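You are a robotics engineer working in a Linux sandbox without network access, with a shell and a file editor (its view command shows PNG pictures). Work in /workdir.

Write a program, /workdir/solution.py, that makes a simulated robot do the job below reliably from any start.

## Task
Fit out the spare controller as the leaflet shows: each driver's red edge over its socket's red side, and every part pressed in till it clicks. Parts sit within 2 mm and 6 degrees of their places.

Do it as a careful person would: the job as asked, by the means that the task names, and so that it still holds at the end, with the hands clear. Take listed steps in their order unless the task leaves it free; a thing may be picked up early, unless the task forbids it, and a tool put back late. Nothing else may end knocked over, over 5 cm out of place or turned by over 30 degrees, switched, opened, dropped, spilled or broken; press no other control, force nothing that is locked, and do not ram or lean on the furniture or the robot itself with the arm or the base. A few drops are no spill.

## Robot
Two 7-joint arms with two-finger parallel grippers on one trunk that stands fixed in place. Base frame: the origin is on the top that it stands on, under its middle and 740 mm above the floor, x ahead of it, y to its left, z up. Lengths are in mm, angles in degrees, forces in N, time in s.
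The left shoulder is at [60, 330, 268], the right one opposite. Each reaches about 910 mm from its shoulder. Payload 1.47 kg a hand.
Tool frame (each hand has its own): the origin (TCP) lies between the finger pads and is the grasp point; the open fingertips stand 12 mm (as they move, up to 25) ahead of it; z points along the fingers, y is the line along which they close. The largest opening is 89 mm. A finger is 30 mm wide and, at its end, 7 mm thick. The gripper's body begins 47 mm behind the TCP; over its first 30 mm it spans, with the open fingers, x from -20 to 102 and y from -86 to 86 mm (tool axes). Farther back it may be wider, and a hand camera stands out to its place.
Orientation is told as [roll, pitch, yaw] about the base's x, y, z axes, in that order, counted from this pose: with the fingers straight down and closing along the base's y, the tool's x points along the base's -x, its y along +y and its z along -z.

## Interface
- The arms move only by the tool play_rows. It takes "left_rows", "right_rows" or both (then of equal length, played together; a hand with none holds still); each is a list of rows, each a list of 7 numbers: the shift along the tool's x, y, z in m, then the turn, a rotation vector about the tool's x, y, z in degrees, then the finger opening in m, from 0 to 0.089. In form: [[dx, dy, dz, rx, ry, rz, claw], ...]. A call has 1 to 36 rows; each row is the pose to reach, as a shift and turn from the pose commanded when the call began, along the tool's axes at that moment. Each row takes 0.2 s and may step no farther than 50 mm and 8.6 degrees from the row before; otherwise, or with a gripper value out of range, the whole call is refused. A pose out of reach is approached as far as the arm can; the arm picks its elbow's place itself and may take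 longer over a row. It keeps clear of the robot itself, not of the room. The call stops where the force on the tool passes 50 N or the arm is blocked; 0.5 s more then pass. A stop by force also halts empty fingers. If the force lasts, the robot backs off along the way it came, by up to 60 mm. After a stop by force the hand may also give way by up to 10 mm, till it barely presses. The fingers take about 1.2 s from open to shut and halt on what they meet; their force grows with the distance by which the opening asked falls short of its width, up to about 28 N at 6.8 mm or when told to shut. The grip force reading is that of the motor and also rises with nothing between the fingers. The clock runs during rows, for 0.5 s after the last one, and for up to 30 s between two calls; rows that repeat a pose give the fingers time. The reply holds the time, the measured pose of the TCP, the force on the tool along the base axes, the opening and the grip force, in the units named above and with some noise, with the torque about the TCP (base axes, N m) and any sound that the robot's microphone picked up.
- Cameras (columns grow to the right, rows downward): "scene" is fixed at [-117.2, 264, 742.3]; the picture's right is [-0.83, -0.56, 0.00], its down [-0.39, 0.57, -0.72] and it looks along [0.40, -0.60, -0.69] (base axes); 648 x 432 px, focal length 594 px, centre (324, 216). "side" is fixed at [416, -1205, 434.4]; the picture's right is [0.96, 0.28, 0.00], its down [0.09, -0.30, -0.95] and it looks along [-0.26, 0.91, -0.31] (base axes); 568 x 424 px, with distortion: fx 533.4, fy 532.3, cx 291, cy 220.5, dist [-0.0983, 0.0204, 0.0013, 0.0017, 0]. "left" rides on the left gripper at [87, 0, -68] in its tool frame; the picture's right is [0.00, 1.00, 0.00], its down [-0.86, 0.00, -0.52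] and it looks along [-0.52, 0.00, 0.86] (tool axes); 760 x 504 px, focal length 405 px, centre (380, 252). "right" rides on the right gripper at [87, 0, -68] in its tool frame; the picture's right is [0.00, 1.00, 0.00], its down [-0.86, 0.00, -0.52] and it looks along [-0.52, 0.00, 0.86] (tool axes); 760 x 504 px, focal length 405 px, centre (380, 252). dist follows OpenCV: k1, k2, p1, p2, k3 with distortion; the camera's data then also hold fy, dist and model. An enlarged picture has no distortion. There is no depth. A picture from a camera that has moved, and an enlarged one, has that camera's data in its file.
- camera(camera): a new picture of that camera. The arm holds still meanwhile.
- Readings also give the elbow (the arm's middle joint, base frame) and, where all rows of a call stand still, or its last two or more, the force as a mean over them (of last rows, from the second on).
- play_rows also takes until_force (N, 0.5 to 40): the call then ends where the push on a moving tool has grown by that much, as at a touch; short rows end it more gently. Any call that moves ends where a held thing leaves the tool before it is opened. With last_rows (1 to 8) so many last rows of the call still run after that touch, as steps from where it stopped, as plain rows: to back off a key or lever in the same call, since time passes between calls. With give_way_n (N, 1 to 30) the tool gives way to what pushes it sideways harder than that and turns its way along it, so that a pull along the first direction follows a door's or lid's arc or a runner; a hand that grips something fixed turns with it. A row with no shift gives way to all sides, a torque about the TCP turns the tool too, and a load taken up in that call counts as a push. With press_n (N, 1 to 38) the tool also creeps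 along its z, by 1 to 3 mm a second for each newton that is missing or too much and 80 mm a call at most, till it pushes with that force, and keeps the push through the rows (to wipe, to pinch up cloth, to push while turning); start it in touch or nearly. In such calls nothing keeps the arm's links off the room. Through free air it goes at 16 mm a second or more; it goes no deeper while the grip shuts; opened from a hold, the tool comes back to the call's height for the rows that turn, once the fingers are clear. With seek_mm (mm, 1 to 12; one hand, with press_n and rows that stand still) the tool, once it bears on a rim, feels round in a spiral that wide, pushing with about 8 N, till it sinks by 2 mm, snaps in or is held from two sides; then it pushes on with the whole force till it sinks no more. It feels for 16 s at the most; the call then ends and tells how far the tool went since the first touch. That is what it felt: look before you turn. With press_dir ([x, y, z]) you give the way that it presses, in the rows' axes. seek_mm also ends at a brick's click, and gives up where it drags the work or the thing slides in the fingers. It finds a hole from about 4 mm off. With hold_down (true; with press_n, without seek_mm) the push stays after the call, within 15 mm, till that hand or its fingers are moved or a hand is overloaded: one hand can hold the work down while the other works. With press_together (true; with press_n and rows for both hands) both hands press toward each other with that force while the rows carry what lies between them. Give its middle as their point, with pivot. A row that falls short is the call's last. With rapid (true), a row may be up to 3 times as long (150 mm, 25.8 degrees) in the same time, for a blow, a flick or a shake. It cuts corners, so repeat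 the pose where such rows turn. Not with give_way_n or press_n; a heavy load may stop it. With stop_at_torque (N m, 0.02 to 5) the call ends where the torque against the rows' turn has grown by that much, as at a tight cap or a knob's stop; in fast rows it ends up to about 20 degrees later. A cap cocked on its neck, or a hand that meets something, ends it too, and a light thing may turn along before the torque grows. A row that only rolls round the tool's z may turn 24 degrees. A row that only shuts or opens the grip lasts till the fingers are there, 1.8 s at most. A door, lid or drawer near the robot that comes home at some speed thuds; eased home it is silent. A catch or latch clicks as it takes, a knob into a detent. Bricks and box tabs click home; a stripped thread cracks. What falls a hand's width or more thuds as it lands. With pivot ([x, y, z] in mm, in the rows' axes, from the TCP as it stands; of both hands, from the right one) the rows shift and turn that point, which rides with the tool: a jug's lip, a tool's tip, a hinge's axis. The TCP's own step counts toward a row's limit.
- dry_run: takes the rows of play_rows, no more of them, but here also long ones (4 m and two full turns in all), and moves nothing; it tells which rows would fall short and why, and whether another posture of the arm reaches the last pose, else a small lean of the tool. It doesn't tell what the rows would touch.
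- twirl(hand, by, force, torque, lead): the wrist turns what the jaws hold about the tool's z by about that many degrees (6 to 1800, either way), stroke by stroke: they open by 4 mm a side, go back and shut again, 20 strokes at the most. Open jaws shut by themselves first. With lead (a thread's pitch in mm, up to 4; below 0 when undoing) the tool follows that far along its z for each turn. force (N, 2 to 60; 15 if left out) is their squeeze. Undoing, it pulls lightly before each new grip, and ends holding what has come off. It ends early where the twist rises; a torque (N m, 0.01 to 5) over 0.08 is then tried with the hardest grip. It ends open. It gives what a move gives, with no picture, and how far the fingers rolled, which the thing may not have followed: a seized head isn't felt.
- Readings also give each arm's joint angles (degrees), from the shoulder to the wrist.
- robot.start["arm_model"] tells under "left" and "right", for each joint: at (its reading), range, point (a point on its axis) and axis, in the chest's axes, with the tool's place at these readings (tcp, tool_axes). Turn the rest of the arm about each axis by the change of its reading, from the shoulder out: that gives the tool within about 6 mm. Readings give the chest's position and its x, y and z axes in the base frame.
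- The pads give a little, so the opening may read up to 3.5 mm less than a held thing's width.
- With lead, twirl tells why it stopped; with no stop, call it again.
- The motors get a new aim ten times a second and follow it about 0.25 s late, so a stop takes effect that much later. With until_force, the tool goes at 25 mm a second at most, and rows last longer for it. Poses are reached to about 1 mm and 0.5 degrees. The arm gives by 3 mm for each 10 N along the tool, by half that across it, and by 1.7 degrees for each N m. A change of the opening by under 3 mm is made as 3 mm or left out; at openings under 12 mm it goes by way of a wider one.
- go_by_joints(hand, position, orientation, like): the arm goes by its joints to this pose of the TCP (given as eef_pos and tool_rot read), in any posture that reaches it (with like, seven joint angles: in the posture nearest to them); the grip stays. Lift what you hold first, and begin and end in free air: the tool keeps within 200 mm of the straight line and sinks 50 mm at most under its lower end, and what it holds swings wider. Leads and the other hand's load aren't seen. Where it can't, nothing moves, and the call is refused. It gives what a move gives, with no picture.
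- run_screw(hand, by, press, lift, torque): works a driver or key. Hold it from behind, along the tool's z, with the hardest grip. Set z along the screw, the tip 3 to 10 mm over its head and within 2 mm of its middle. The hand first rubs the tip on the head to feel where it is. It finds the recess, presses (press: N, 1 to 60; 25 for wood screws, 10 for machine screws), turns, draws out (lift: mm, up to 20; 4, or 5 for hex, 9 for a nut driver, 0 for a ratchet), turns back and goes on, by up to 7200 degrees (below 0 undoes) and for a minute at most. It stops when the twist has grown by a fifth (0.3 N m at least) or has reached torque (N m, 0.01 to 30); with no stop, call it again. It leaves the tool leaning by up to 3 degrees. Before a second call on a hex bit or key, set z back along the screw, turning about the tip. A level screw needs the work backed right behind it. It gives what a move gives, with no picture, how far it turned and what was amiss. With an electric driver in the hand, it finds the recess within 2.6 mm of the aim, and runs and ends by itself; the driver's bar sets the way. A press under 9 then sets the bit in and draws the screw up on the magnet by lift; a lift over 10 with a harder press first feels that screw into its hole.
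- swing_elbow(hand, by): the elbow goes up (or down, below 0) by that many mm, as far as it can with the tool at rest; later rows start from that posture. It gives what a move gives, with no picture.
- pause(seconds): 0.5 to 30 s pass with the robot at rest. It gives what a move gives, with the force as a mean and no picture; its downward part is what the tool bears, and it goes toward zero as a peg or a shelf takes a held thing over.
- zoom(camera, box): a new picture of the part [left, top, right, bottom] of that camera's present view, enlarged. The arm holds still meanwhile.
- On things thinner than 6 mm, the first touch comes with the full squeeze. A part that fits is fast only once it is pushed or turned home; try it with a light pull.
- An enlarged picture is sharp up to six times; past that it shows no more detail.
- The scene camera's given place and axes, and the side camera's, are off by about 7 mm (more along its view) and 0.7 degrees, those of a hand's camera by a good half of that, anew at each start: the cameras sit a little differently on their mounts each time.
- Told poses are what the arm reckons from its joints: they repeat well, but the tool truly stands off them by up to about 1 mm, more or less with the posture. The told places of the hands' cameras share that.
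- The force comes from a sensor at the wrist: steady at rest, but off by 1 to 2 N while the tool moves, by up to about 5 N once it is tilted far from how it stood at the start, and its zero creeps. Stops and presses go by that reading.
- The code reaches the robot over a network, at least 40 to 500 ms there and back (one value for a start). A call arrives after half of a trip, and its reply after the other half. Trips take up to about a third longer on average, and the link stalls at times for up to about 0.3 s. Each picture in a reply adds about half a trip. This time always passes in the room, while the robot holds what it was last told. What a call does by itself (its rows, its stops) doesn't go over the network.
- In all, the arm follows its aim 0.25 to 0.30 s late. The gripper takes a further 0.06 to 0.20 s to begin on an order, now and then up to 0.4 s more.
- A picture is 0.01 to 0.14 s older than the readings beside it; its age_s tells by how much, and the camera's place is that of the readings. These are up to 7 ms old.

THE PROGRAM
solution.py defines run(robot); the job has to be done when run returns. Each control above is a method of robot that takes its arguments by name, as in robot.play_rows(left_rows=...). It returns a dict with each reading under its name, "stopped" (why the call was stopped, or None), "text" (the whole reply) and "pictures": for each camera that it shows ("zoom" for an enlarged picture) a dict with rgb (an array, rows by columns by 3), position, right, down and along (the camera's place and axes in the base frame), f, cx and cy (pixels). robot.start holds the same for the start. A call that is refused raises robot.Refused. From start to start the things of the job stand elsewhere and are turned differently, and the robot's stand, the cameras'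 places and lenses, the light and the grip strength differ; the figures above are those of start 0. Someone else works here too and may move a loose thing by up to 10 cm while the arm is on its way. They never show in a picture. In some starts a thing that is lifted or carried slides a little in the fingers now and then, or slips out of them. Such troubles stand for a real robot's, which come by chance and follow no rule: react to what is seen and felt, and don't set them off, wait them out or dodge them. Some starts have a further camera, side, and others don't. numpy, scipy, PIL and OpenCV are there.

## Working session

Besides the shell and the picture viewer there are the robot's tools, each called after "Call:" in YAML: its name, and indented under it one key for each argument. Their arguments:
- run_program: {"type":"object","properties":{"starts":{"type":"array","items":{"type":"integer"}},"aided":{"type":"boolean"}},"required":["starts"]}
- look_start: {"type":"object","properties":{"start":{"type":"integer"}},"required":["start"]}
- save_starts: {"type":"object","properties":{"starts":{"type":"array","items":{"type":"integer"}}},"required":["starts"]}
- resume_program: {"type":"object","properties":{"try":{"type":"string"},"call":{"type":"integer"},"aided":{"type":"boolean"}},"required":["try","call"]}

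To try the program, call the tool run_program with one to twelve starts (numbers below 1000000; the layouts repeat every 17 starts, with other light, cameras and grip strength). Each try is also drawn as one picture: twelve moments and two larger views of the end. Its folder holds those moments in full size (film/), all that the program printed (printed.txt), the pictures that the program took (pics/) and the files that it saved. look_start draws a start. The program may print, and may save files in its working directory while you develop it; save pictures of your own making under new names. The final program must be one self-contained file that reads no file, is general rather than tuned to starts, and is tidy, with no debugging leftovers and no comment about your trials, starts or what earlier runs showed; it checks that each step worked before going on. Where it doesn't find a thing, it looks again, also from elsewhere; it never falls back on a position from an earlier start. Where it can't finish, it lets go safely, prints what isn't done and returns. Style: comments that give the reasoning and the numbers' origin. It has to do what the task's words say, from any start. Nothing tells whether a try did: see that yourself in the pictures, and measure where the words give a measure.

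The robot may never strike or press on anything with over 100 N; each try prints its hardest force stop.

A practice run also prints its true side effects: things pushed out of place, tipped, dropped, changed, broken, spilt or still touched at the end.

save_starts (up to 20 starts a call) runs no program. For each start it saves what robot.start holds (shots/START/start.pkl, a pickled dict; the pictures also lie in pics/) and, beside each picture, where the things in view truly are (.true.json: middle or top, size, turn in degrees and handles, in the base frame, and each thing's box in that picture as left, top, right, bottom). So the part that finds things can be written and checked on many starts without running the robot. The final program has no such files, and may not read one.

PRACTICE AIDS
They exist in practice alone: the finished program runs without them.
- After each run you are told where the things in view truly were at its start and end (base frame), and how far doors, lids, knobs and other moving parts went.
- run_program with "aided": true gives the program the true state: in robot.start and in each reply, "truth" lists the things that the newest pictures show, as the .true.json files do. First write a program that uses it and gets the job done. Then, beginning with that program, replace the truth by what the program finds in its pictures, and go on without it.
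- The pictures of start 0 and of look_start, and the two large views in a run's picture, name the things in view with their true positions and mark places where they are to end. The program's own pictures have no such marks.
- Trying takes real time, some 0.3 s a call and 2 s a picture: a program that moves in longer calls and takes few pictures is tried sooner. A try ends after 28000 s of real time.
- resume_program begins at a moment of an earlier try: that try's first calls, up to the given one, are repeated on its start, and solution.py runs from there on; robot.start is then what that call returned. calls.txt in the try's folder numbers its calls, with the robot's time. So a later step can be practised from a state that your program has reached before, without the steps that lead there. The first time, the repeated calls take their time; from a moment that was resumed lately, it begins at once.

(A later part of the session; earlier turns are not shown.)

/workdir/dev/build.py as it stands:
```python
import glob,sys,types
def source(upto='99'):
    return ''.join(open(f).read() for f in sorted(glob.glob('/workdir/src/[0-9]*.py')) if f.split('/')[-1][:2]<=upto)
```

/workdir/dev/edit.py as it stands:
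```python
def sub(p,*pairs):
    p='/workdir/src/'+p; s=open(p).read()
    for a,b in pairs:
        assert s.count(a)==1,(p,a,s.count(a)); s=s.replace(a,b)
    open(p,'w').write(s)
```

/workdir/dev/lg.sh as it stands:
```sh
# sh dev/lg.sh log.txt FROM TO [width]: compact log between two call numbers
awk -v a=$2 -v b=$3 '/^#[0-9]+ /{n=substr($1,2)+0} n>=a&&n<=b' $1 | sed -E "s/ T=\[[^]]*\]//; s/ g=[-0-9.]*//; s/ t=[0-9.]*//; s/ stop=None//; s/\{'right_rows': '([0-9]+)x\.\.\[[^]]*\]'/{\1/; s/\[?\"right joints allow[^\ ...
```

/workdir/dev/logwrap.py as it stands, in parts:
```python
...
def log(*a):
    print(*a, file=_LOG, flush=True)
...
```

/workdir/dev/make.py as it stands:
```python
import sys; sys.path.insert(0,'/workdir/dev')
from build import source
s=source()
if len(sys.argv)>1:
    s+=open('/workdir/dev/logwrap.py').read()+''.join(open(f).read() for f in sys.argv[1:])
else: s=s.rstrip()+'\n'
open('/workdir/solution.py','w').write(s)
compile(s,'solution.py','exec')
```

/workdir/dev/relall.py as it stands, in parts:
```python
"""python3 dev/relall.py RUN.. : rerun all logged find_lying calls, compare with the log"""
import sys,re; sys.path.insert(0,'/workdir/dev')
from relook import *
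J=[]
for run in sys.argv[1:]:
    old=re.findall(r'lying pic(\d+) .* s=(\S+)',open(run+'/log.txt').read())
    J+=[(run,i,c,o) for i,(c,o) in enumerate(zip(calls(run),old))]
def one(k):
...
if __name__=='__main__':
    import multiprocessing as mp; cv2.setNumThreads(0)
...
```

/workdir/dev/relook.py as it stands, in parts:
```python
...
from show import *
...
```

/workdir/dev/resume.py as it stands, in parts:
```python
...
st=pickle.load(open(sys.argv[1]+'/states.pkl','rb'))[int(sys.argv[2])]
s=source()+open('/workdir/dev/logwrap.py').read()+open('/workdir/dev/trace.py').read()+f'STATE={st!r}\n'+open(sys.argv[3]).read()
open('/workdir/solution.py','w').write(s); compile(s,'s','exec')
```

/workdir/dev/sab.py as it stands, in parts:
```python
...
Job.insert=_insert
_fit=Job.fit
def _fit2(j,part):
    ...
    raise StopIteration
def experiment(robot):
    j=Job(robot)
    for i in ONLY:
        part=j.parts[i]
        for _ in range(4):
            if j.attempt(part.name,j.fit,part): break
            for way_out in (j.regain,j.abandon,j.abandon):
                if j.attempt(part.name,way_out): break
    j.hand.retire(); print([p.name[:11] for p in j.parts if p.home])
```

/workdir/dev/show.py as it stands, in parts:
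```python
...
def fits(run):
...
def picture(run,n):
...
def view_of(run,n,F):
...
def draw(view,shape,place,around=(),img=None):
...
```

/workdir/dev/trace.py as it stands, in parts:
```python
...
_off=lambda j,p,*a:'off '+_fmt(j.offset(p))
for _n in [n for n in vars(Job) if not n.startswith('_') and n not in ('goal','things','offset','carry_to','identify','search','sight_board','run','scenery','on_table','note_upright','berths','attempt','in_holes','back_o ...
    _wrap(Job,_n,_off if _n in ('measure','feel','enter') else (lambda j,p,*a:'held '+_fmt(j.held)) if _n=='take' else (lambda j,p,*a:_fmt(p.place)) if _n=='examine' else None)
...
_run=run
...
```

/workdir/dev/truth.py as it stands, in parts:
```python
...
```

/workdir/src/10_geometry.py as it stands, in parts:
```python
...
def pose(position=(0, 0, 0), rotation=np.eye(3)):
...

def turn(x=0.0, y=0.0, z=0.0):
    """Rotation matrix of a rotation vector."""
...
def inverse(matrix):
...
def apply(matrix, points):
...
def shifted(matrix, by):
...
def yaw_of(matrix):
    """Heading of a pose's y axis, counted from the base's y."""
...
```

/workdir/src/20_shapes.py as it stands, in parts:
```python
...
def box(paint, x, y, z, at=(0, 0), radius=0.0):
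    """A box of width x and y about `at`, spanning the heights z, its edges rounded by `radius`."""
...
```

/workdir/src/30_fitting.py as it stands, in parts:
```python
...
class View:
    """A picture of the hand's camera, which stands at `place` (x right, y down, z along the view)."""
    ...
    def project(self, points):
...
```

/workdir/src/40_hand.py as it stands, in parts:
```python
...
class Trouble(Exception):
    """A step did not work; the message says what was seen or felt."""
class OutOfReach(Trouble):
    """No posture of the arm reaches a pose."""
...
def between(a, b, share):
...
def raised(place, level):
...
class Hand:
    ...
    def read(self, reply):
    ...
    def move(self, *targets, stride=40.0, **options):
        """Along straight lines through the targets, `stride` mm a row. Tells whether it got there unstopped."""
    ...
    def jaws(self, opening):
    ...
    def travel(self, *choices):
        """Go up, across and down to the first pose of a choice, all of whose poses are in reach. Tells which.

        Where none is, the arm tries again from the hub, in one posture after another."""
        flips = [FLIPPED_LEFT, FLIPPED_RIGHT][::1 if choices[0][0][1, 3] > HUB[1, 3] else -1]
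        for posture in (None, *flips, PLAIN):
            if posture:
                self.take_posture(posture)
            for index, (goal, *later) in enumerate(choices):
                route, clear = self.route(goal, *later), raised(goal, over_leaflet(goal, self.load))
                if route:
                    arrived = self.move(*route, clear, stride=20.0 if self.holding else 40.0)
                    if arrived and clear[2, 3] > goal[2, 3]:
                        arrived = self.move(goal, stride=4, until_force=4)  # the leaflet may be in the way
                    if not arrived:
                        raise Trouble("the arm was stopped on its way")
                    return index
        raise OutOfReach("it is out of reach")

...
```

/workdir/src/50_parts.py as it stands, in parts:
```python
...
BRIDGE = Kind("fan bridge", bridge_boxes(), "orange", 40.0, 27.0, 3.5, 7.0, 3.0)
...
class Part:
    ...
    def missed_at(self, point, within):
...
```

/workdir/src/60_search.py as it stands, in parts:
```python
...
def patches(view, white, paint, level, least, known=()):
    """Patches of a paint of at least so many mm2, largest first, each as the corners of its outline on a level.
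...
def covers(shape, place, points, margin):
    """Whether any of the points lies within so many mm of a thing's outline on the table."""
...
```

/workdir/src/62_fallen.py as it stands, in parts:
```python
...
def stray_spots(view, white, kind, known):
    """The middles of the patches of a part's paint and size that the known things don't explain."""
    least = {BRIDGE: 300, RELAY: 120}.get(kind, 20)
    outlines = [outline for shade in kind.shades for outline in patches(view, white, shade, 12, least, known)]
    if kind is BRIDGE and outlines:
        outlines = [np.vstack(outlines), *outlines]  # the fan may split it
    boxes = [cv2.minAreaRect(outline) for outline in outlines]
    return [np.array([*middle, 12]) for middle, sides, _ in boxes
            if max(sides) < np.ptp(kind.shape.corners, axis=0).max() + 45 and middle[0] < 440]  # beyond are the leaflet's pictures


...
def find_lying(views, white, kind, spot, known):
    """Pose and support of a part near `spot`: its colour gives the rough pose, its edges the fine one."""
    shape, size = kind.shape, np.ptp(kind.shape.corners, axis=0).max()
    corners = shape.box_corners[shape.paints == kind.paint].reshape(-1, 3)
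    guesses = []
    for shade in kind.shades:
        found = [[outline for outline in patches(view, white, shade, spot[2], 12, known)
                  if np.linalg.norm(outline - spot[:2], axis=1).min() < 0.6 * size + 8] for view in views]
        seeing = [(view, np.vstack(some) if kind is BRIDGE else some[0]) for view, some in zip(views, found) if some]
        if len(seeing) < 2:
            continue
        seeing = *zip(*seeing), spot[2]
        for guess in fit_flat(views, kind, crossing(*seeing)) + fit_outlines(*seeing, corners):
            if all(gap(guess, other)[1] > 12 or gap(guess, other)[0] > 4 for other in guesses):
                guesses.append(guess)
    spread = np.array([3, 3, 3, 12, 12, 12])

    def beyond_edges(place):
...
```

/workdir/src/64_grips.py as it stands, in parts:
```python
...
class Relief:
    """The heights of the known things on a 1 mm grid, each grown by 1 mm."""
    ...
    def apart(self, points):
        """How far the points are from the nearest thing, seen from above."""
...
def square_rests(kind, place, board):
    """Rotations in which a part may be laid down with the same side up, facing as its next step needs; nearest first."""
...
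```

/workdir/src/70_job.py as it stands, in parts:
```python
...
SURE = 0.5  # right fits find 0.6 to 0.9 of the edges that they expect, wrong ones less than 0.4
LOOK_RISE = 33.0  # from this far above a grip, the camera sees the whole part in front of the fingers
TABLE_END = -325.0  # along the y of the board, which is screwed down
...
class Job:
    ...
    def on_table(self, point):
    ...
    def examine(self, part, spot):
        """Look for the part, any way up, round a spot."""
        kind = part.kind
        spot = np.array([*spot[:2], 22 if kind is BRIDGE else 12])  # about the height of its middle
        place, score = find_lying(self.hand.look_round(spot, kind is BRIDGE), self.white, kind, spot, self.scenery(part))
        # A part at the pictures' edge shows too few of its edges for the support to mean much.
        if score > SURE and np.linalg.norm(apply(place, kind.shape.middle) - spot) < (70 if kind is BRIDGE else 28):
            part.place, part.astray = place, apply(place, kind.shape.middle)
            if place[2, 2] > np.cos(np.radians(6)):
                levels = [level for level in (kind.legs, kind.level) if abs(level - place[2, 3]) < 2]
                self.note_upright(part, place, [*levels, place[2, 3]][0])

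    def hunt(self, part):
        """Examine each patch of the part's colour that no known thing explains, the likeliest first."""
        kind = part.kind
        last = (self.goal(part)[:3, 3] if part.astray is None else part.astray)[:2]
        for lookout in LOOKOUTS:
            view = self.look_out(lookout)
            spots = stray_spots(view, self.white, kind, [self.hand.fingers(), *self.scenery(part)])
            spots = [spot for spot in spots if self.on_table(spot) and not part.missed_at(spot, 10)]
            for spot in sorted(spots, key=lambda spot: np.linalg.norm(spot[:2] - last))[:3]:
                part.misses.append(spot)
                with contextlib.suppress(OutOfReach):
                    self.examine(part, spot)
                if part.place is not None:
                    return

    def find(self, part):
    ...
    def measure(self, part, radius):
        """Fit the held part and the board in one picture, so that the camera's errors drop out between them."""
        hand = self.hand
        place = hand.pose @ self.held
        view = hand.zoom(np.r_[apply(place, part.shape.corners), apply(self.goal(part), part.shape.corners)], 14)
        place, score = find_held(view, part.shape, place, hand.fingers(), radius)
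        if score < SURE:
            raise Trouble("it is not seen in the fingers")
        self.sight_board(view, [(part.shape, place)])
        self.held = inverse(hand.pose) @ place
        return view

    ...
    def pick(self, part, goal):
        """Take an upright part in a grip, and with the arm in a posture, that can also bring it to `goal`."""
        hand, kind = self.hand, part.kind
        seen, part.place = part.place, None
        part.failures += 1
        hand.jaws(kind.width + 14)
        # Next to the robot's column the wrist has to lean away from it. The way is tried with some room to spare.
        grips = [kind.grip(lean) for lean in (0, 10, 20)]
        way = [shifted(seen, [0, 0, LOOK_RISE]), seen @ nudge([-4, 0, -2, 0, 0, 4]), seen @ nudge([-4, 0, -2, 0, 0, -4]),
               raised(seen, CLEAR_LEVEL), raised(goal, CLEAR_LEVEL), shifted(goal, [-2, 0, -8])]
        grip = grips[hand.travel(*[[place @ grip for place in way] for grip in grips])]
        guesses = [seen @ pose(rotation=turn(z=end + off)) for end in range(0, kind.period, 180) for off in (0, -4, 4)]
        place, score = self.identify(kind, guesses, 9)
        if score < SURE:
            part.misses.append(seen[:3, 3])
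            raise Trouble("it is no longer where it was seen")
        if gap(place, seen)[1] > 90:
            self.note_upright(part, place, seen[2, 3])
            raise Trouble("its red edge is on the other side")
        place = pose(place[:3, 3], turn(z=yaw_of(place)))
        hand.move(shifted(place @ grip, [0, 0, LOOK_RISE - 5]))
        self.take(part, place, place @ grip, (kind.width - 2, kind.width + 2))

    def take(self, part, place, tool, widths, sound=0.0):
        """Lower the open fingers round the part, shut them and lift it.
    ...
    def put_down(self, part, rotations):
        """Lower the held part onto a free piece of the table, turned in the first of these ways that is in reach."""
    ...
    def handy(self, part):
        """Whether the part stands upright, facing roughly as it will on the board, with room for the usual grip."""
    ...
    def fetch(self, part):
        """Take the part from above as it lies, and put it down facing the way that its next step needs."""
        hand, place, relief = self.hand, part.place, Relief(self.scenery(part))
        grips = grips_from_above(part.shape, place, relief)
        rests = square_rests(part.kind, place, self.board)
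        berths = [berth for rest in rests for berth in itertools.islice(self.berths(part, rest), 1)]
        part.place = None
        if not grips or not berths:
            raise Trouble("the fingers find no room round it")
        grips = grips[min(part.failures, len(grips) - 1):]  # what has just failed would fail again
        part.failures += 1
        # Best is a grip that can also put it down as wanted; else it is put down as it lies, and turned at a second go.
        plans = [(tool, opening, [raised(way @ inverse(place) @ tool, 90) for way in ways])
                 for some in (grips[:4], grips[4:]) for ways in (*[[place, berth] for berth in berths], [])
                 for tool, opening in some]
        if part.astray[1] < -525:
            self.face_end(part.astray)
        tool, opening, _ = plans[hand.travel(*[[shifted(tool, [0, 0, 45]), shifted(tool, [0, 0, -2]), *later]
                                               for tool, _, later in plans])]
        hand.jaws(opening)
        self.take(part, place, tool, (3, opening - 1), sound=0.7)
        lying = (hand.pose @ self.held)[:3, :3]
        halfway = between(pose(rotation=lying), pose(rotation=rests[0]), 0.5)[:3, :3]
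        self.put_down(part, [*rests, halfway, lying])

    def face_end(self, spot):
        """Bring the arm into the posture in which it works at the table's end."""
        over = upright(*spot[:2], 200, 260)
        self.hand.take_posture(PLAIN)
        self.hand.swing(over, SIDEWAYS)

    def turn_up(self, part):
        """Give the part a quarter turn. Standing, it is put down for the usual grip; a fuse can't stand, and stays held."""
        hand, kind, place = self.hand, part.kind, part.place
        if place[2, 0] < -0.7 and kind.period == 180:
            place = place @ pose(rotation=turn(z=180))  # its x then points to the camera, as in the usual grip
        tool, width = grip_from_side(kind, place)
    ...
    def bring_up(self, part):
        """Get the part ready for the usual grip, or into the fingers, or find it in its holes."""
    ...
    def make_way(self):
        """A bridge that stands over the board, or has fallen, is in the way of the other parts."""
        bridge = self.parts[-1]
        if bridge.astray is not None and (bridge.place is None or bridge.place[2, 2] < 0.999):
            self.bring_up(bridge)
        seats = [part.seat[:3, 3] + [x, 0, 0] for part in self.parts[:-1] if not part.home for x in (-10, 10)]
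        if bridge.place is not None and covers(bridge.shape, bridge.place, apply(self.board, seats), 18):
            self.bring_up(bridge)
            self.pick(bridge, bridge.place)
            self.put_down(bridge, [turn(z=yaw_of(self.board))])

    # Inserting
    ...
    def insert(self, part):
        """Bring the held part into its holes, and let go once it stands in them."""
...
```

View /workdir/runs/031_start27/film.png

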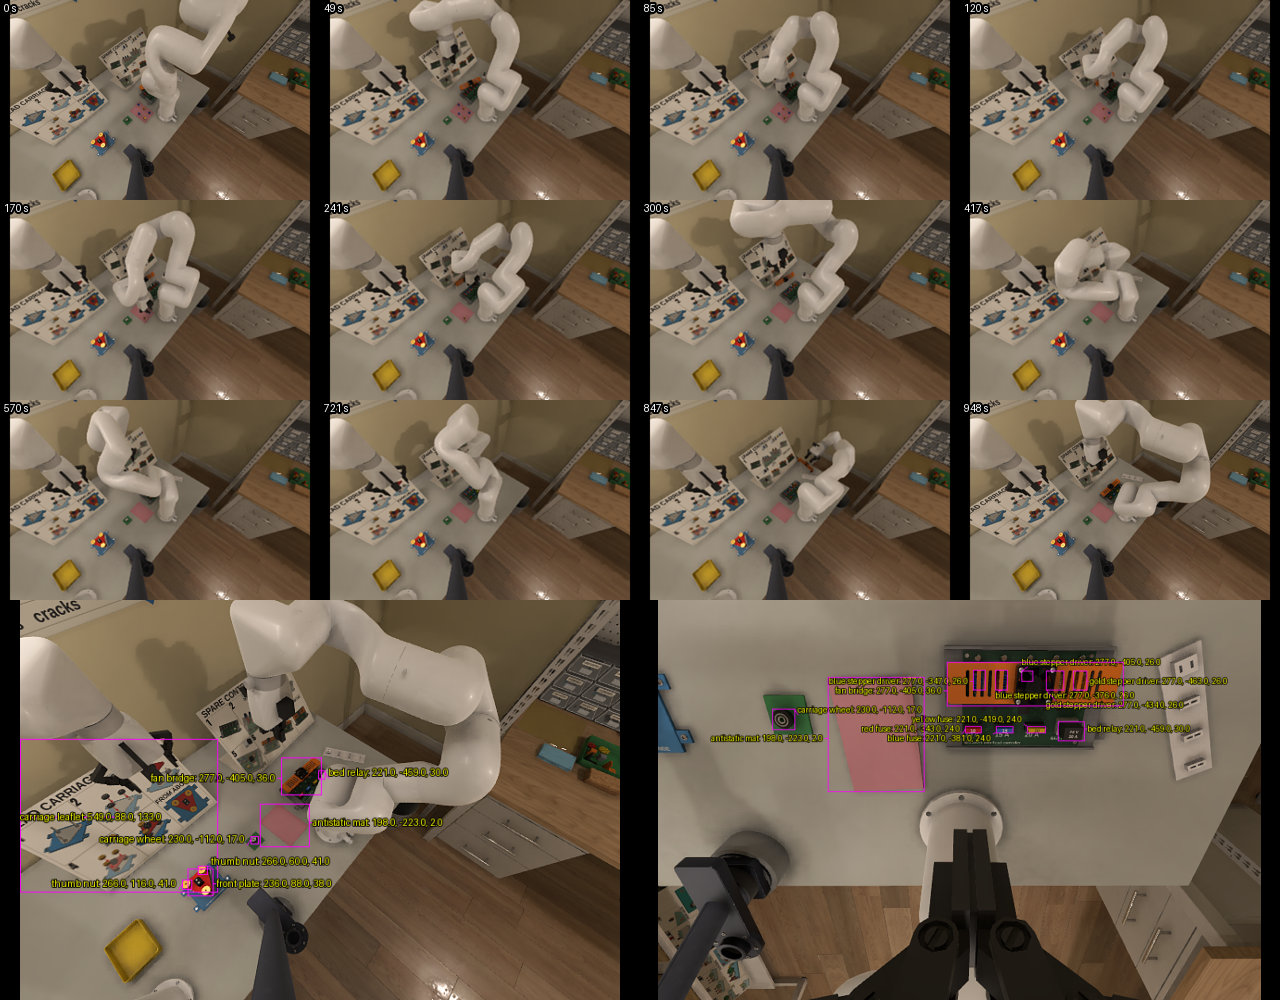

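```bash
cd /workdir && grep -E ">> examine|lying pic" runs/031_start27/log.txt | cut -c1-120; sh dev/lg.sh runs/031_start27/log.txt 427 447 200 | grep -vE "^<< (hand|turn|exam|hunt)|^>> (hand|turna)" | sed -E 's/ F=\[[-0-9., ]*\]//; s/ .head pan.*//' | cut -c1-190; echo ...; sh dev/lg.sh runs/031_start27/log.txt 505 522 330 | grep -v dry | sed -E 's/ .head pan.*//'
```

```text
>> examine fan bridge in its posts [ 389.88 -457.42   12.  ]
   lying pic393 -> [ 409.88 -454.21  103.25][-86.19 156.84   0.99] tilt=179 s=0.24 cpu=11.0
>> examine fan bridge in its posts [ 389.88 -457.42   12.  ]
   lying pic403 -> [ 408.   -458.38  103.38][159.45  81.57  -2.12] tilt=178 s=0.23 cpu=11.6
>> examine fan bridge in its posts [ 393.06 -442.66   12.  ]
   lying pic417 -> [ 407.27 -450.11   22.09][-102.92    6.8   130.41] tilt=76 s=0.38 cpu=19.4
>> examine fan bridge in its posts [ 393.06 -442.66   12.  ]
   lying pic427 -> [ 401.02 -451.08   13.03][-100.9    10.1   137.93] tilt=72 s=0.59 cpu=16.0
>> examine fan bridge in its posts [ 335.11 -541.4    17.55]
   lying pic475 -> [ 334.74 -557.55   20.63][-68.94  69.57  69.13] tilt=90 s=0.63 cpu=16.6
>> examine fan bridge in its posts [ 351.3  -675.8    20.76]
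   lying pic505 -> [ 353.74 -660.87   21.08][ 61.73 -74.01  61.7 ] tilt=90 s=0.62 cpu=17.1
#427 zoom right
 lying pic427 -> [ 401.02 -451.08 13.03][-100.9 10.1 137.93] tilt=72 s=0.59 cpu=16.0
>> fetch fan bridge in its posts
#428 dry {6} -> 'row 6 (row 6: joint 1, 6 at its end (1 is at the shoulder); short by 103.0 mm and 38.0 degrees; another posture of the arm reaches the last pose)'
#429 dry {6} -> 'row 2, 3, 4, 5, 6 (row 2: joint 6, 7 at its end (1 is at the shoulder); short by 12.0 mm and 7.0 degrees; another posture of the arm reaches the last pose)'
#430 dry {8} -> 'row 7, 8 (row 7: joint 1, 6 at its end (1 is at the shoulder); short by 14.0 mm and 14.0 degrees; another posture of the arm reaches the last pose)'
#431 dry {6} -> 'row 6 (row 6: joint 1, 6 at its end (1 is at the shoulder); short by 145.0 mm and 55.0 degrees; another posture of the arm reaches the last pose)'
#432 dry {6} -> 'row 6 (row 6: joint 1, 6 at its end (1 is at the shoulder); short by 203.0 mm and 79.0 degrees; another posture of the arm reaches the last pose)'
#433 dry {4} -> 'ok'
#434 {16} p=[373.6, -446.3, 77.0] r=[0.0, 0.1, -101.1] w=80.1 q=[-150, -27, 117, 127, -146, -46, 45]
#435 {1} p=[373.7, -446.3, 77.1] r=[0.0, 0.1, -101.2] w=38.7 q=[-150, -27, 117, 127, -146, -46, 45]
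>> take fan bridge in its posts [ 401.02 -451.08 13.03][-100.9 10.1 137.93] [ 373.7 -445.68 32.36][139.07 114.28 0. ] (3, np.float64(37.49579476091276))
#436 {22, 'until_force': 3} p=[374.0, -445.8, 45.1] r=[0.0, 0.1, -101.2] w=38.7 q=[-155, -30, 122, 128, -140, -42, 40]
#437 {9, 'until_force': 3} p=[374.2, -445.9, 31.9] r=[0.0, 0.1, -101.2] w=38.7 q=[-157, -32, 124, 129, -137, -41, 38]
#438 {1} p=[374.3, -445.9, 32.0] r=[0.0, 0.1, -101.2] w=14.7 q=[-157, -32, 124, 129, -137, -41, 38]
#439 {5} p=[373.6, -445.8, 44.1] r=[0.0, 0.1, -101.2] w=14.7 q=[-154, -31, 121, 128, -139, -42, 39]
<< take None held [ 0.08 28.55 14.55][ 69.36 -69.67 69.34]
>> put_down fan bridge in its posts list
#440 dry {4} -> 'row 2, 3, 4 (row 2: joint 1 at its end (1 is at the shoulder); short by 53.0 mm and 19.0 degrees; another posture of the arm reaches the last pose)'
#441 dry {4} -> 'row 2, 3, 4 (row 2: joint 1 at its end (1 is at the shoulder); short by 98.0 mm and 29.0 degrees; another posture of the arm reaches the last pose)'
#442 {9} p=[259.4, -330.2, 330.3] r=[0.0, 0.1, -101.3] w=14.7 q=[-77, -43, 38, 127, -155, -89, 54]
#443 JOINTS p=[259.5, -330.4, 329.6] r=[-0.2, 0.1, -179.8] w=14.7 q=[-67, -38, 36, 126, -159, -86, 141] ['head pan, tilt: [-49.6, 60.6]']
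#444 dry {4} -> 'row 2, 3, 4 (row 2: joint 1 at its end (1 is at the shoulder); short by 63.0 mm and 24.0 degrees; another posture of the arm reaches the last pose)'
#445 dry {4} -> 'row 2, 3, 4 (row 2: joint 1 at its end (1 is at the shoulder); short by 94.0 mm and 36.0 degrees; another posture of the arm reaches the last pose)'
#446 {2} p=[260.4, -329.8, 330.4] r=[-0.2, 0.1, -179.7] w=14.7 q=[-67, -38, 36, 126, -159, -87, 141]
#447 JOINTS REFUSED it found no way there; nothing moved
...
#505 zoom right
 lying pic505 -> [ 353.74 -660.87 21.08][ 61.73 -74.01 61.7 ] tilt=90 s=0.62 cpu=17.1
<< examine None [ 353.74 -660.87 21.08][ 61.73 -74.01 61.7 ]
>> handy fan bridge in its posts
<< handy False 
>> turnable fan bridge in its posts
<< turnable True 
>> turn_up fan bridge in its posts
>> face_end [ 351.1 -675.51 21.04]
#506 {13} p=[258.4, -330.4, 328.9] r=[0.0, 0.3, 130.2] F=[-0.2, -0.8, -0.5] w=79.5 q=[-16, -57, 8, 142, 7, 95, 39]
#507 JOINTS p=[259.7, -329.9, 330.5] r=[-0.3, 0.0, -179.7] F=[0.3, -0.6, -0.9] w=79.5 q=[0, -56, 0, 142, 0, 94, 0] ['head pan, tilt: [-49.6, 60.6]']
#508 JOINTS p=[351.1, -675.5, 200.0] r=[-0.2, 0.1, -100.0] F=[0.0, -0.4, -0.7] w=79.5 q=[45, -38, -82, 121, -40, 71, -100] ['head pan, tilt: [-49.6, 60.6]']
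<< face_end None 
#509 {1} p=[351.0, -675.5, 199.9] r=[-0.2, 0.1, -100.0] F=[0.1, -0.5, -0.7] w=53.7 q=[45, -38, -82, 121, -40, 71, -100]
#511 {12} p=[345.0, -713.5, 74.3] r=[0.7, 69.9, -99.7] F=[0.1, -0.7, -0.8] w=53.7 q=[80, -85, -114, 58, -15, 114, -121]
>> take fan bridge in its posts [ 353.74 -660.87 21.08][ 61.73 -74.01 61.7 ] [ 344.32 -713.05 29.28][-92.5 -77.3 -64.77] (np.float64(37.05613648124654), np.float64(43.05613648124654))
#512 {10, 'until_force': 5} p=[344.8, -713.7, 29.2] r=[0.3, 69.8, -100.0] F=[0.1, -0.3, -0.7] w=53.7 q=[82, -89, -115, 54, -18, 114, -124]
#513 {1} p=[344.7, -713.7, 29.5] r=[0.5, 69.8, -99.9] F=[0.1, -0.5, -0.2] w=39.9 q=[82, -89, -115, 55, -18, 114, -124]
#514 {5} p=[344.7, -713.6, 41.1] r=[0.4, 69.8, -99.9] F=[0.3, -0.3, -1.3] w=39.9 q=[82, -88, -114, 56, -18, 114, -123]
<< take None held [10.6 -0. 53.21][177.22 -0. -31.5 ]
>> put_down fan bridge in its posts list
#516 {22} p=[365.4, -405.3, 88.8] r=[0.1, -20.1, -180.0] F=[0.4, -0.3, -0.4] w=39.9 q=[36, -1, -47, 141, -6, 59, -8]
#517 {5, 'until_force': 4} p=[364.8, -404.7, 74.3] r=[0.1, -20.2, -180.0] F=[0.0, -0.1, -0.8] w=39.9 q=[35, 2, -47, 142, -3, 57, -9] stop=stopped in row 5 TOUCH
<< TROUBLE put_down the arm was stopped on its way
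<< TROUBLE turn_up the arm was stopped on its way
<< TROUBLE fit the arm was stopped on its way
>> regain
#518 {6} p=[364.7, -405.1, 100.5] r=[0.1, -20.1, -180.0] F=[0.2, -0.6, -1.2] w=39.9 q=[35, -4, -46, 141, -7, 62, -6]
>> put_down fan bridge in its posts list
#520 {4} p=[364.3, -405.1, 89.3] r=[0.1, -20.1, 180.0] F=[0.3, -0.7, -0.7] w=39.9 q=[35, -2, -46, 142, -6, 59, -7]
#521 {5, 'until_force': 4} p=[364.3, -405.1, 70.4] r=[0.0, -19.9, 180.0] F=[0.0, -0.2, -1.0] w=39.9 q=[34, 2, -46, 142, -3, 56, -10]
#522 {16, 'until_force': 3} p=[365.7, -405.2, 67.9] r=[0.1, -19.9, -180.0] F=[-0.2, -0.4, -0.3] w=39.9 q=[34, 3, -46, 142, -2, 55, -10] stop=stopped in row 5 TOUCH
>> let_go
```

```bash
cd /workdir && python3 dev/relook.py runs/031_start27 0 2
```

```text
0 fan bridge (array([ 410.03, -453.93,   88.38]), 179) 0.24
2 fan bridge (array([ 393.18, -446.99,   25.68]), 76) 0.38
```

View /tmp/s.png

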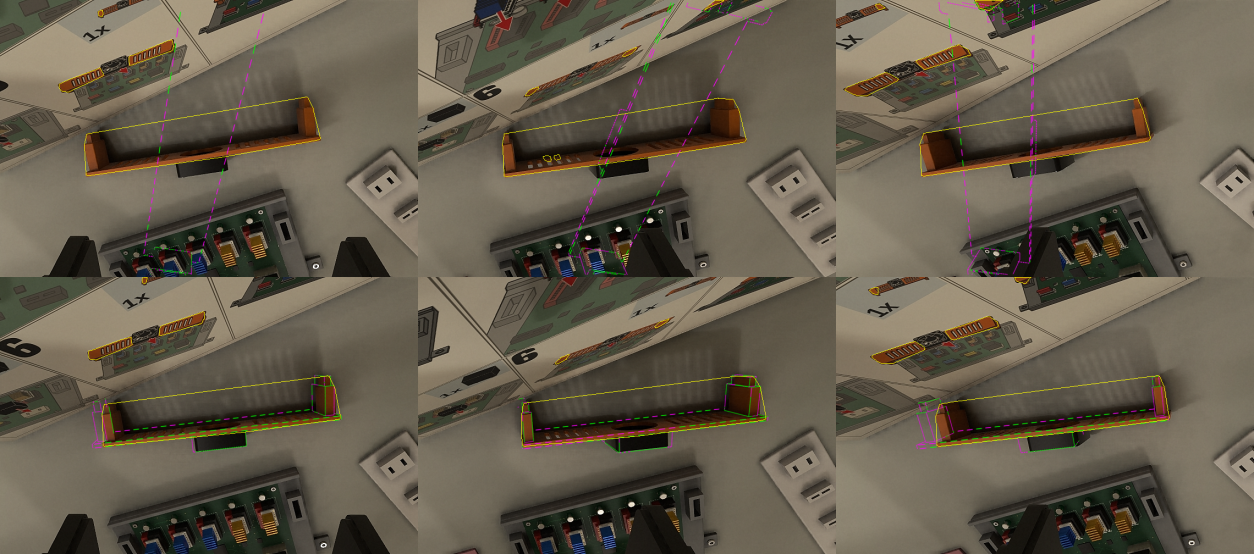

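```bash
cd /workdir && python3 - <<'E'
exec(open('dev/edit.py').read())
sub('62_fallen.py',
('''    for shade in kind.shades:
        found = [[outline for outline in patches(view, white, shade, spot[2], 12, known)
                  if np.linalg.norm(outline - spot[:2], axis=1).min() < 0.6 * size + 8] for view in views]
        seeing = [(view, np.vstack(some) if kind is BRIDGE else some[0]) for view, some in zip(views, found) if some]
''','''    for shade, pieces in itertools.product(kind.shades, (1, 2) if kind is BRIDGE else (1,)):  # the fan may split it
        found = [[outline for outline in patches(view, white, shade, spot[2], 12, known)
                  if np.linalg.norm(outline - spot[:2], axis=1).min() < 0.6 * size + 8] for view in views]
        seeing = [(view, np.vstack(some[:pieces])) for view, some in zip(views, found) if some]
'''),
('''    if kind is BRIDGE and outlines:
        outlines = [np.vstack(outlines), *outlines]  # the fan may split it
    boxes = [cv2.minAreaRect(outline) for outline in outlines]
    return [np.array([*middle, 12]) for middle, sides, _ in boxes
            if max(sides) < np.ptp(kind.shape.corners, axis=0).max() + 45 and middle[0] < 440]  # beyond are the leaflet's pictures
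''','''    outlines = [outline for outline in outlines if outline[:, 0].mean() < 450]  # beyond are the leaflet's pictures
    if kind is BRIDGE:
        outlines += [np.vstack(pair) for pair in itertools.combinations(outlines, 2)]  # the fan may split it
    size = np.ptp(kind.shape.corners, axis=0).max()
    return [np.array([*middle, 12]) for middle, sides, _ in map(cv2.minAreaRect, outlines)
            if size - 110 < max(sides) < size + 45]
'''))
sub('40_hand.py',
('''                        arrived = self.move(goal, stride=4, until_force=4)  # the leaflet may be in the way
''','''                        # The leaflet may be in the way. One stop may be the sensor's error in motion; two are a touch.
                        arrived = any(self.move(goal, stride=4, until_force=4) for _ in range(2))
'''))
sub('70_job.py',
('''LOOK_RISE =''','''LIKELY = 0.42  # enough for a thing that is known to be there, and may be half hidden
LOOK_RISE ='''),
('''            spots = [spot for spot in spots if self.on_table(spot) and not part.missed_at(spot, 10)]
            for spot in sorted(spots, key=lambda spot: np.linalg.norm(spot[:2] - last))[:3]:
''','''            spots.sort(key=lambda spot: np.linalg.norm(spot[:2] - last))
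            for spot in itertools.islice((s for s in spots if self.on_table(s) and not part.missed_at(s, 10)), 3):
'''),
('''        if score < SURE:
            raise Trouble("it is not seen in the fingers")''','''        if score < LIKELY:
            raise Trouble("it is not seen in the fingers")'''),
('''        if score < SURE:
            raise Trouble("the board is not seen")
        self.board = board
''','''        if score > LIKELY:  # it is screwed down, so the last sighting holds where this one is poor
            self.board = board
'''),
('for lean in (0, 10, 20)]','for lean in (0, 10, 20, 25)]'),
('''        rests = square_rests(part.kind, place, self.board)
        berths = [berth for rest in rests for berth in itertools.islice(self.berths(part, rest), 1)]
        part.place = None
        if not grips or not berths:
            raise Trouble("the fingers find no room round it")
''','''        rests = square_rests(part.kind, place, self.board)
        makeshifts = [between(place, pose(rotation=rests[0]), 0.5)[:3, :3], place[:3, :3]]
        wanted, others = ([berth for rotation in rotations for berth in itertools.islice(self.berths(part, rotation), 1)]
                          for rotations in (rests, makeshifts))
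        part.place = None
        if not grips or not wanted + others:
            raise Trouble("the fingers find no room round it")
'''),
('''        # Best is a grip that can also put it down as wanted; else it is put down as it lies, and turned at a second go.
        plans = [(tool, opening, [raised(way @ inverse(place) @ tool, 90) for way in ways])
                 for some in (grips[:4], grips[4:]) for ways in (*[[place, berth] for berth in berths], [])
                 for tool, opening in some]
        if part.astray[1] < -525:
            self.face_end(part.astray)
        tool, opening, _ = plans[hand.travel(*[[shifted(tool, [0, 0, 45]), shifted(tool, [0, 0, -2]), *later]
                                               for tool, _, later in plans])]
        hand.jaws(opening)
        self.take(part, place, tool, (3, opening - 1), sound=0.7)
        lying = (hand.pose @ self.held)[:3, :3]
        halfway = between(pose(rotation=lying), pose(rotation=rests[0]), 0.5)[:3, :3]
        self.put_down(part, [*rests, halfway, lying])
''','''        if part.astray[1] < -525:
            self.face_end(part.astray)
        # Best is a grip that can also put it down as wanted; else it is turned the rest of the way at a second go.
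        tool, opening = self.approach(place, (grips[:4], wanted), (grips[:4], others), (grips[4:12], wanted + others),
                                      (grips, [place]))
        hand.jaws(opening)
        self.take(part, place, tool, (3, opening - 1), sound=0.7)
        lying = hand.pose @ self.held
        self.put_down(part, [*rests, between(lying, pose(rotation=rests[0]), 0.5)[:3, :3], lying[:3, :3]])

    def approach(self, place, *groups):
        """Go above the first grip that can bring a part from `place` to a berth; each group is grips and berths."""
        for grips, berths in groups:
            plans = list(itertools.product(berths, grips))
            ways = [[shifted(tool, [0, 0, 45]), shifted(tool, [0, 0, -2]), raised(tool, 90), raised(end, 90), end]
                    for berth, (tool, _) in plans for end in [berth @ inverse(place) @ tool]]
            if ways:
                with contextlib.suppress(OutOfReach):
                    return plans[self.hand.travel(*ways)][1]
        raise OutOfReach("it is out of reach")
'''),
('''        """A bridge that stands over the board, or has fallen, is in the way of the other parts."""
        bridge = self.parts[-1]
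        if bridge.astray is not None and (bridge.place is None or bridge.place[2, 2] < 0.999):
            self.bring_up(bridge)
        seats = [part.seat[:3, 3] + [x, 0, 0] for part in self.parts[:-1] if not part.home for x in (-10, 10)]
        if bridge.place is not None and covers(bridge.shape, bridge.place, apply(self.board, seats), 18):
            self.bring_up(bridge)
            self.pick(bridge, bridge.place)
            self.put_down(bridge, [turn(z=yaw_of(self.board))])
''','''        """The bridge may stand or lie over the board, in the way of the other parts."""
        bridge = self.parts[-1]
        self.find(bridge)
        seats = [part.seat[:3, 3] + [x, 0, 0] for part in self.parts[:-1] if not part.home for x in (-10, 10)]
        if Relief([(bridge.shape, bridge.place)]).apart(apply(self.board, seats)) > 17:
            return
        if self.handy(bridge):
            self.pick(bridge, bridge.place)
            self.put_down(bridge, [turn(z=yaw_of(self.board))])
        else:
            self.bring_up(bridge)
'''))
s=open('dev/trace.py').read()
s=s.replace("'find','bring_up'","'approach','find','bring_up'")
open('dev/trace.py','w').write(s)
E
OMP_NUM_THREADS=1 timeout 570 python3 dev/relall.py runs/031_start27 runs/031_start19; python3 dev/layouts.py | head -30
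```

```text
031/27:0 fan br 0.24->0.57 [ 387 -448   17] 72° 26s | 031/27:1 fan br 0.23->0.57 [ 387 -448   17] 72° 26s | 031/27:2 fan br 0.38->0.57 [ 387 -448   17] 72° 27s
031/27:3 fan br 0.59->0.59 [ 387 -448   18] 72° 26s | 031/27:4 fan br 0.63->0.63 [ 335 -543   21] 90° 26s | 031/27:5 fan br 0.62->0.62 [ 351 -676   21] 90° 25s
031/19:0 fan br 0.54->0.55 [ 277 -405   36] 1° 26sTraceback (most recent call last):
  File "/workdir/dev/layouts.py", line 22, in <module>
    out.append(len(list(j.berths(p,rest,np.array([277,-400,0])))))
                        ~~~~~~~~^^^^^^^^^^^^^^^^^^^^^^^^^^^^^^^
TypeError: Job.berths() takes 3 positional arguments but 4 were given
```

```bash
cd /workdir && sed -i 's/j.berths(p,rest,np.array(\[277,-400,0\]))/j.berths(p,rest)/' dev/layouts.py && cat dev/layouts.py && python3 dev/layouts.py | cut -c1-150; python3 - <<'E'
import sys; sys.path.insert(0,'/workdir/dev')
from show import *
run='runs/031_start27'; F=fits(run); ims=[]
ns=[n for n in F if 495<n<=505]
for n in ns[:2]:
    v=view_of(run,n,F); f,c,place,b,p,s=F[n][0]
    k=2.2; pic=cv2.resize(picture(run,n),None,fx=k,fy=k,interpolation=cv2.INTER_CUBIC)
    V=View(dict(rgb=pic[...,::-1],f=f*k,cx=(c[0]+.5)*k,cy=(c[1]+.5)*k),place)
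    im=draw(V,BRIDGE.shape,p); px=V.project(apply(p,BRIDGE.shape.corners)); lo=np.maximum(px.min(0)-10,0).astype(int); hi=(px.max(0)+10).astype(int)
    ims.append(cv2.resize(im[lo[1]:hi[1],lo[0]:hi[0]],None,fx=1,fy=1))
H=max(i.shape[0] for i in ims)
cv2.imwrite('/tmp/s.png',np.hstack([np.pad(i,((0,H-i.shape[0]),(0,0),(0,0))) for i in ims]))
E
```

```text
"""offline Job with the true layout n"""
import sys; sys.path.insert(0,'/workdir/dev')
from show import *
from truth import truth
def job_of(n):
    j=Job.__new__(Job); j.parts=[Part(*s) for s in LEAFLET]; j.board=pose([277,-305 if n in (0,7,14,16) else -405,20])
    T=truth(n)
    for p in j.parts:
        key=p.kind.name.replace('driver','stepper').replace('fan ','')
        t=next(t for t in T if key in t['name']); T.remove(t)
        p.place=pose([*t['centre'][:2],p.kind.level],turn(z=wrap(t['yaw']+90)))
        if p.kind.loose is not p.kind.shape: p.stand=p.place
    return j
if __name__=='__main__':
    import time
    for n in range(17):
        j=job_of(n); t=time.time()
        bad=[p.kind.name for p in j.parts if not j.handy(p)]
        out=[]
        for i,rot in ((0,turn(x=90)),(5,turn(y=90)),(8,turn(y=90)),(8,turn(x=180)),(0,np.eye(3)),(9,np.eye(3)),(9,turn(y=90)),(9,turn(x=180))):
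            p=j.parts[i]; rest=square_rests(p.kind,pose(rotation=rot),j.board)[0]
            out.append(len(list(j.berths(p,rest))))
        for p in j.parts[:9]: p.home=True
        for rot in (turn(y=90),turn(x=180)):
            p=j.parts[9]; out.append(len(list(j.berths(p,square_rests(p.kind,pose(rotation=rot),j.board)[0],np.array([277,-400,0])))))
        print(n,bad,out,round(time.time()-t,1))Traceback (most recent call last):
  File "/workdir/dev/layouts.py", line 25, in <module>
    p=j.parts[9]; out.append(len(list(j.berths(p,square_rests(p.kind,pose(rotation=rot),j.board)[0],np.array([277,-400,0])))))
                                      ~~~~~~~~^^^^^^^^^^^^^^^^^^^^^^^^^^^^^^^^^^^^^^^^^^^^^^^^^^^^^^^^^^^^^^^^^^^^^^^^^^^^^
TypeError: Job.berths() takes 3 positional arguments but 4 were given
```

View /tmp/s.png

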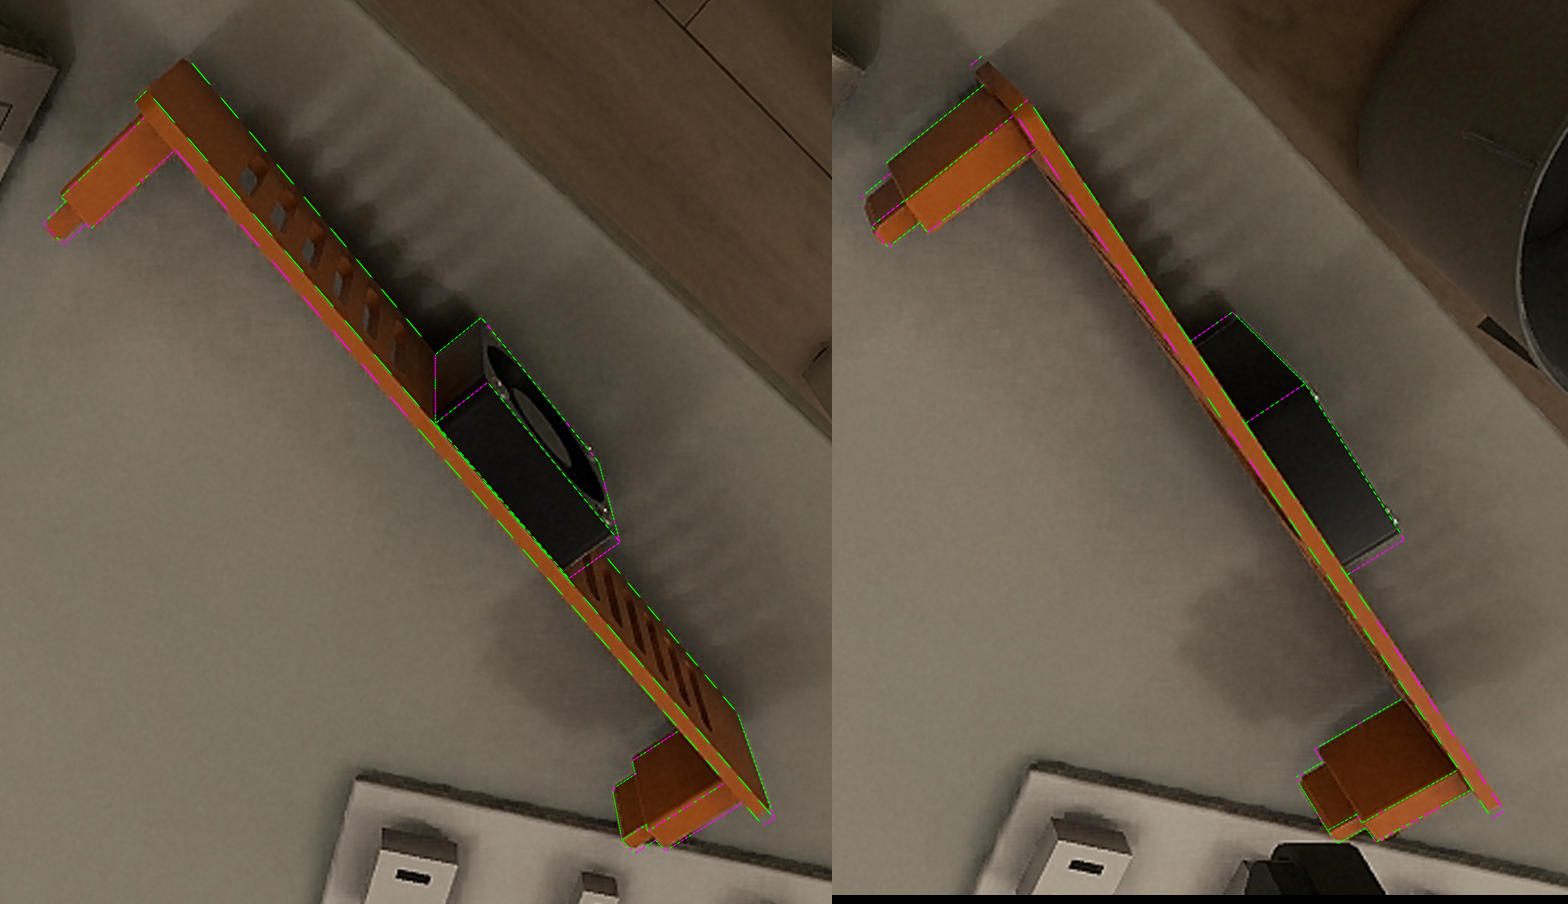

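```bash
cd /workdir && sed -i 's/,np.array(\[277,-400,0\]))/)/' dev/layouts.py && python3 dev/layouts.py | cut -c1-150; python3 - <<'E'
exec(open('dev/edit.py').read())
sub('70_job.py',
('''        # A part at the pictures' edge shows too few of its edges for the support to mean much.
        if score > SURE and np.linalg.norm(apply(place, kind.shape.middle) - spot) < (70 if kind is BRIDGE else 28):
''','''        # The bridge's rounded corners fit no box. A part at the pictures' edge shows too little for the support to count.
        least, within = (0.46, 70) if kind is BRIDGE else (0.55, 28)
        if score > least and np.linalg.norm(apply(place, kind.shape.middle) - spot) < within:
'''))
s=open('dev/sab.py').read()
s=s[:s.index('_fit=Job.fit')]+'''def experiment(robot):
    rng=np.random.default_rng(int(abs(robot.start['pictures']['scene']['position'][1])*100))
    DROP.update({int(rng.integers(0,5)):1,int(rng.integers(5,8)):1,int(rng.choice([8,8,9])):1})
    log('DROPS',DROP); _run(robot)
DROP={}
'''
open('dev/sab2.py','w').write(s)
E
python3 dev/make.py dev/trace.py dev/sab2.py
```

```text
0 [] [41, 42, 40, 42, 53, 10, 44, 30, 44, 30] 0.5
1 [] [50, 53, 46, 52, 56, 8, 43, 18, 43, 18] 0.5
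2 [] [44, 45, 41, 47, 46, 10, 44, 25, 44, 25] 0.6
3 [] [60, 60, 59, 67, 76, 21, 28, 9, 39, 17] 0.6
4 [] [51, 54, 46, 55, 55, 8, 53, 37, 53, 37] 0.5
5 [] [53, 53, 52, 53, 60, 18, 33, 22, 33, 22] 0.5
6 [] [50, 50, 44, 51, 55, 18, 23, 11, 25, 12] 0.5
7 [] [16, 18, 14, 19, 27, 12, 13, 2, 13, 2] 0.4
8 [] [85, 85, 83, 86, 90, 22, 42, 31, 42, 31] 0.5
9 [] [24, 27, 24, 24, 36, 6, 20, 0, 20, 0] 0.5
10 [] [29, 31, 26, 32, 40, 12, 4, 1, 4, 1] 0.5
11 [] [39, 41, 36, 40, 43, 4, 38, 14, 38, 14] 0.5
12 [] [19, 19, 17, 23, 38, 12, 5, 0, 9, 0] 0.6
13 [] [35, 37, 34, 37, 40, 9, 36, 20, 36, 20] 0.5
14 [] [16, 17, 13, 18, 32, 12, 17, 2, 17, 2] 0.4
15 [] [32, 33, 29, 35, 44, 20, 14, 5, 27, 9] 0.5
16 [] [38, 39, 35, 39, 45, 6, 32, 13, 32, 13] 0.4
```

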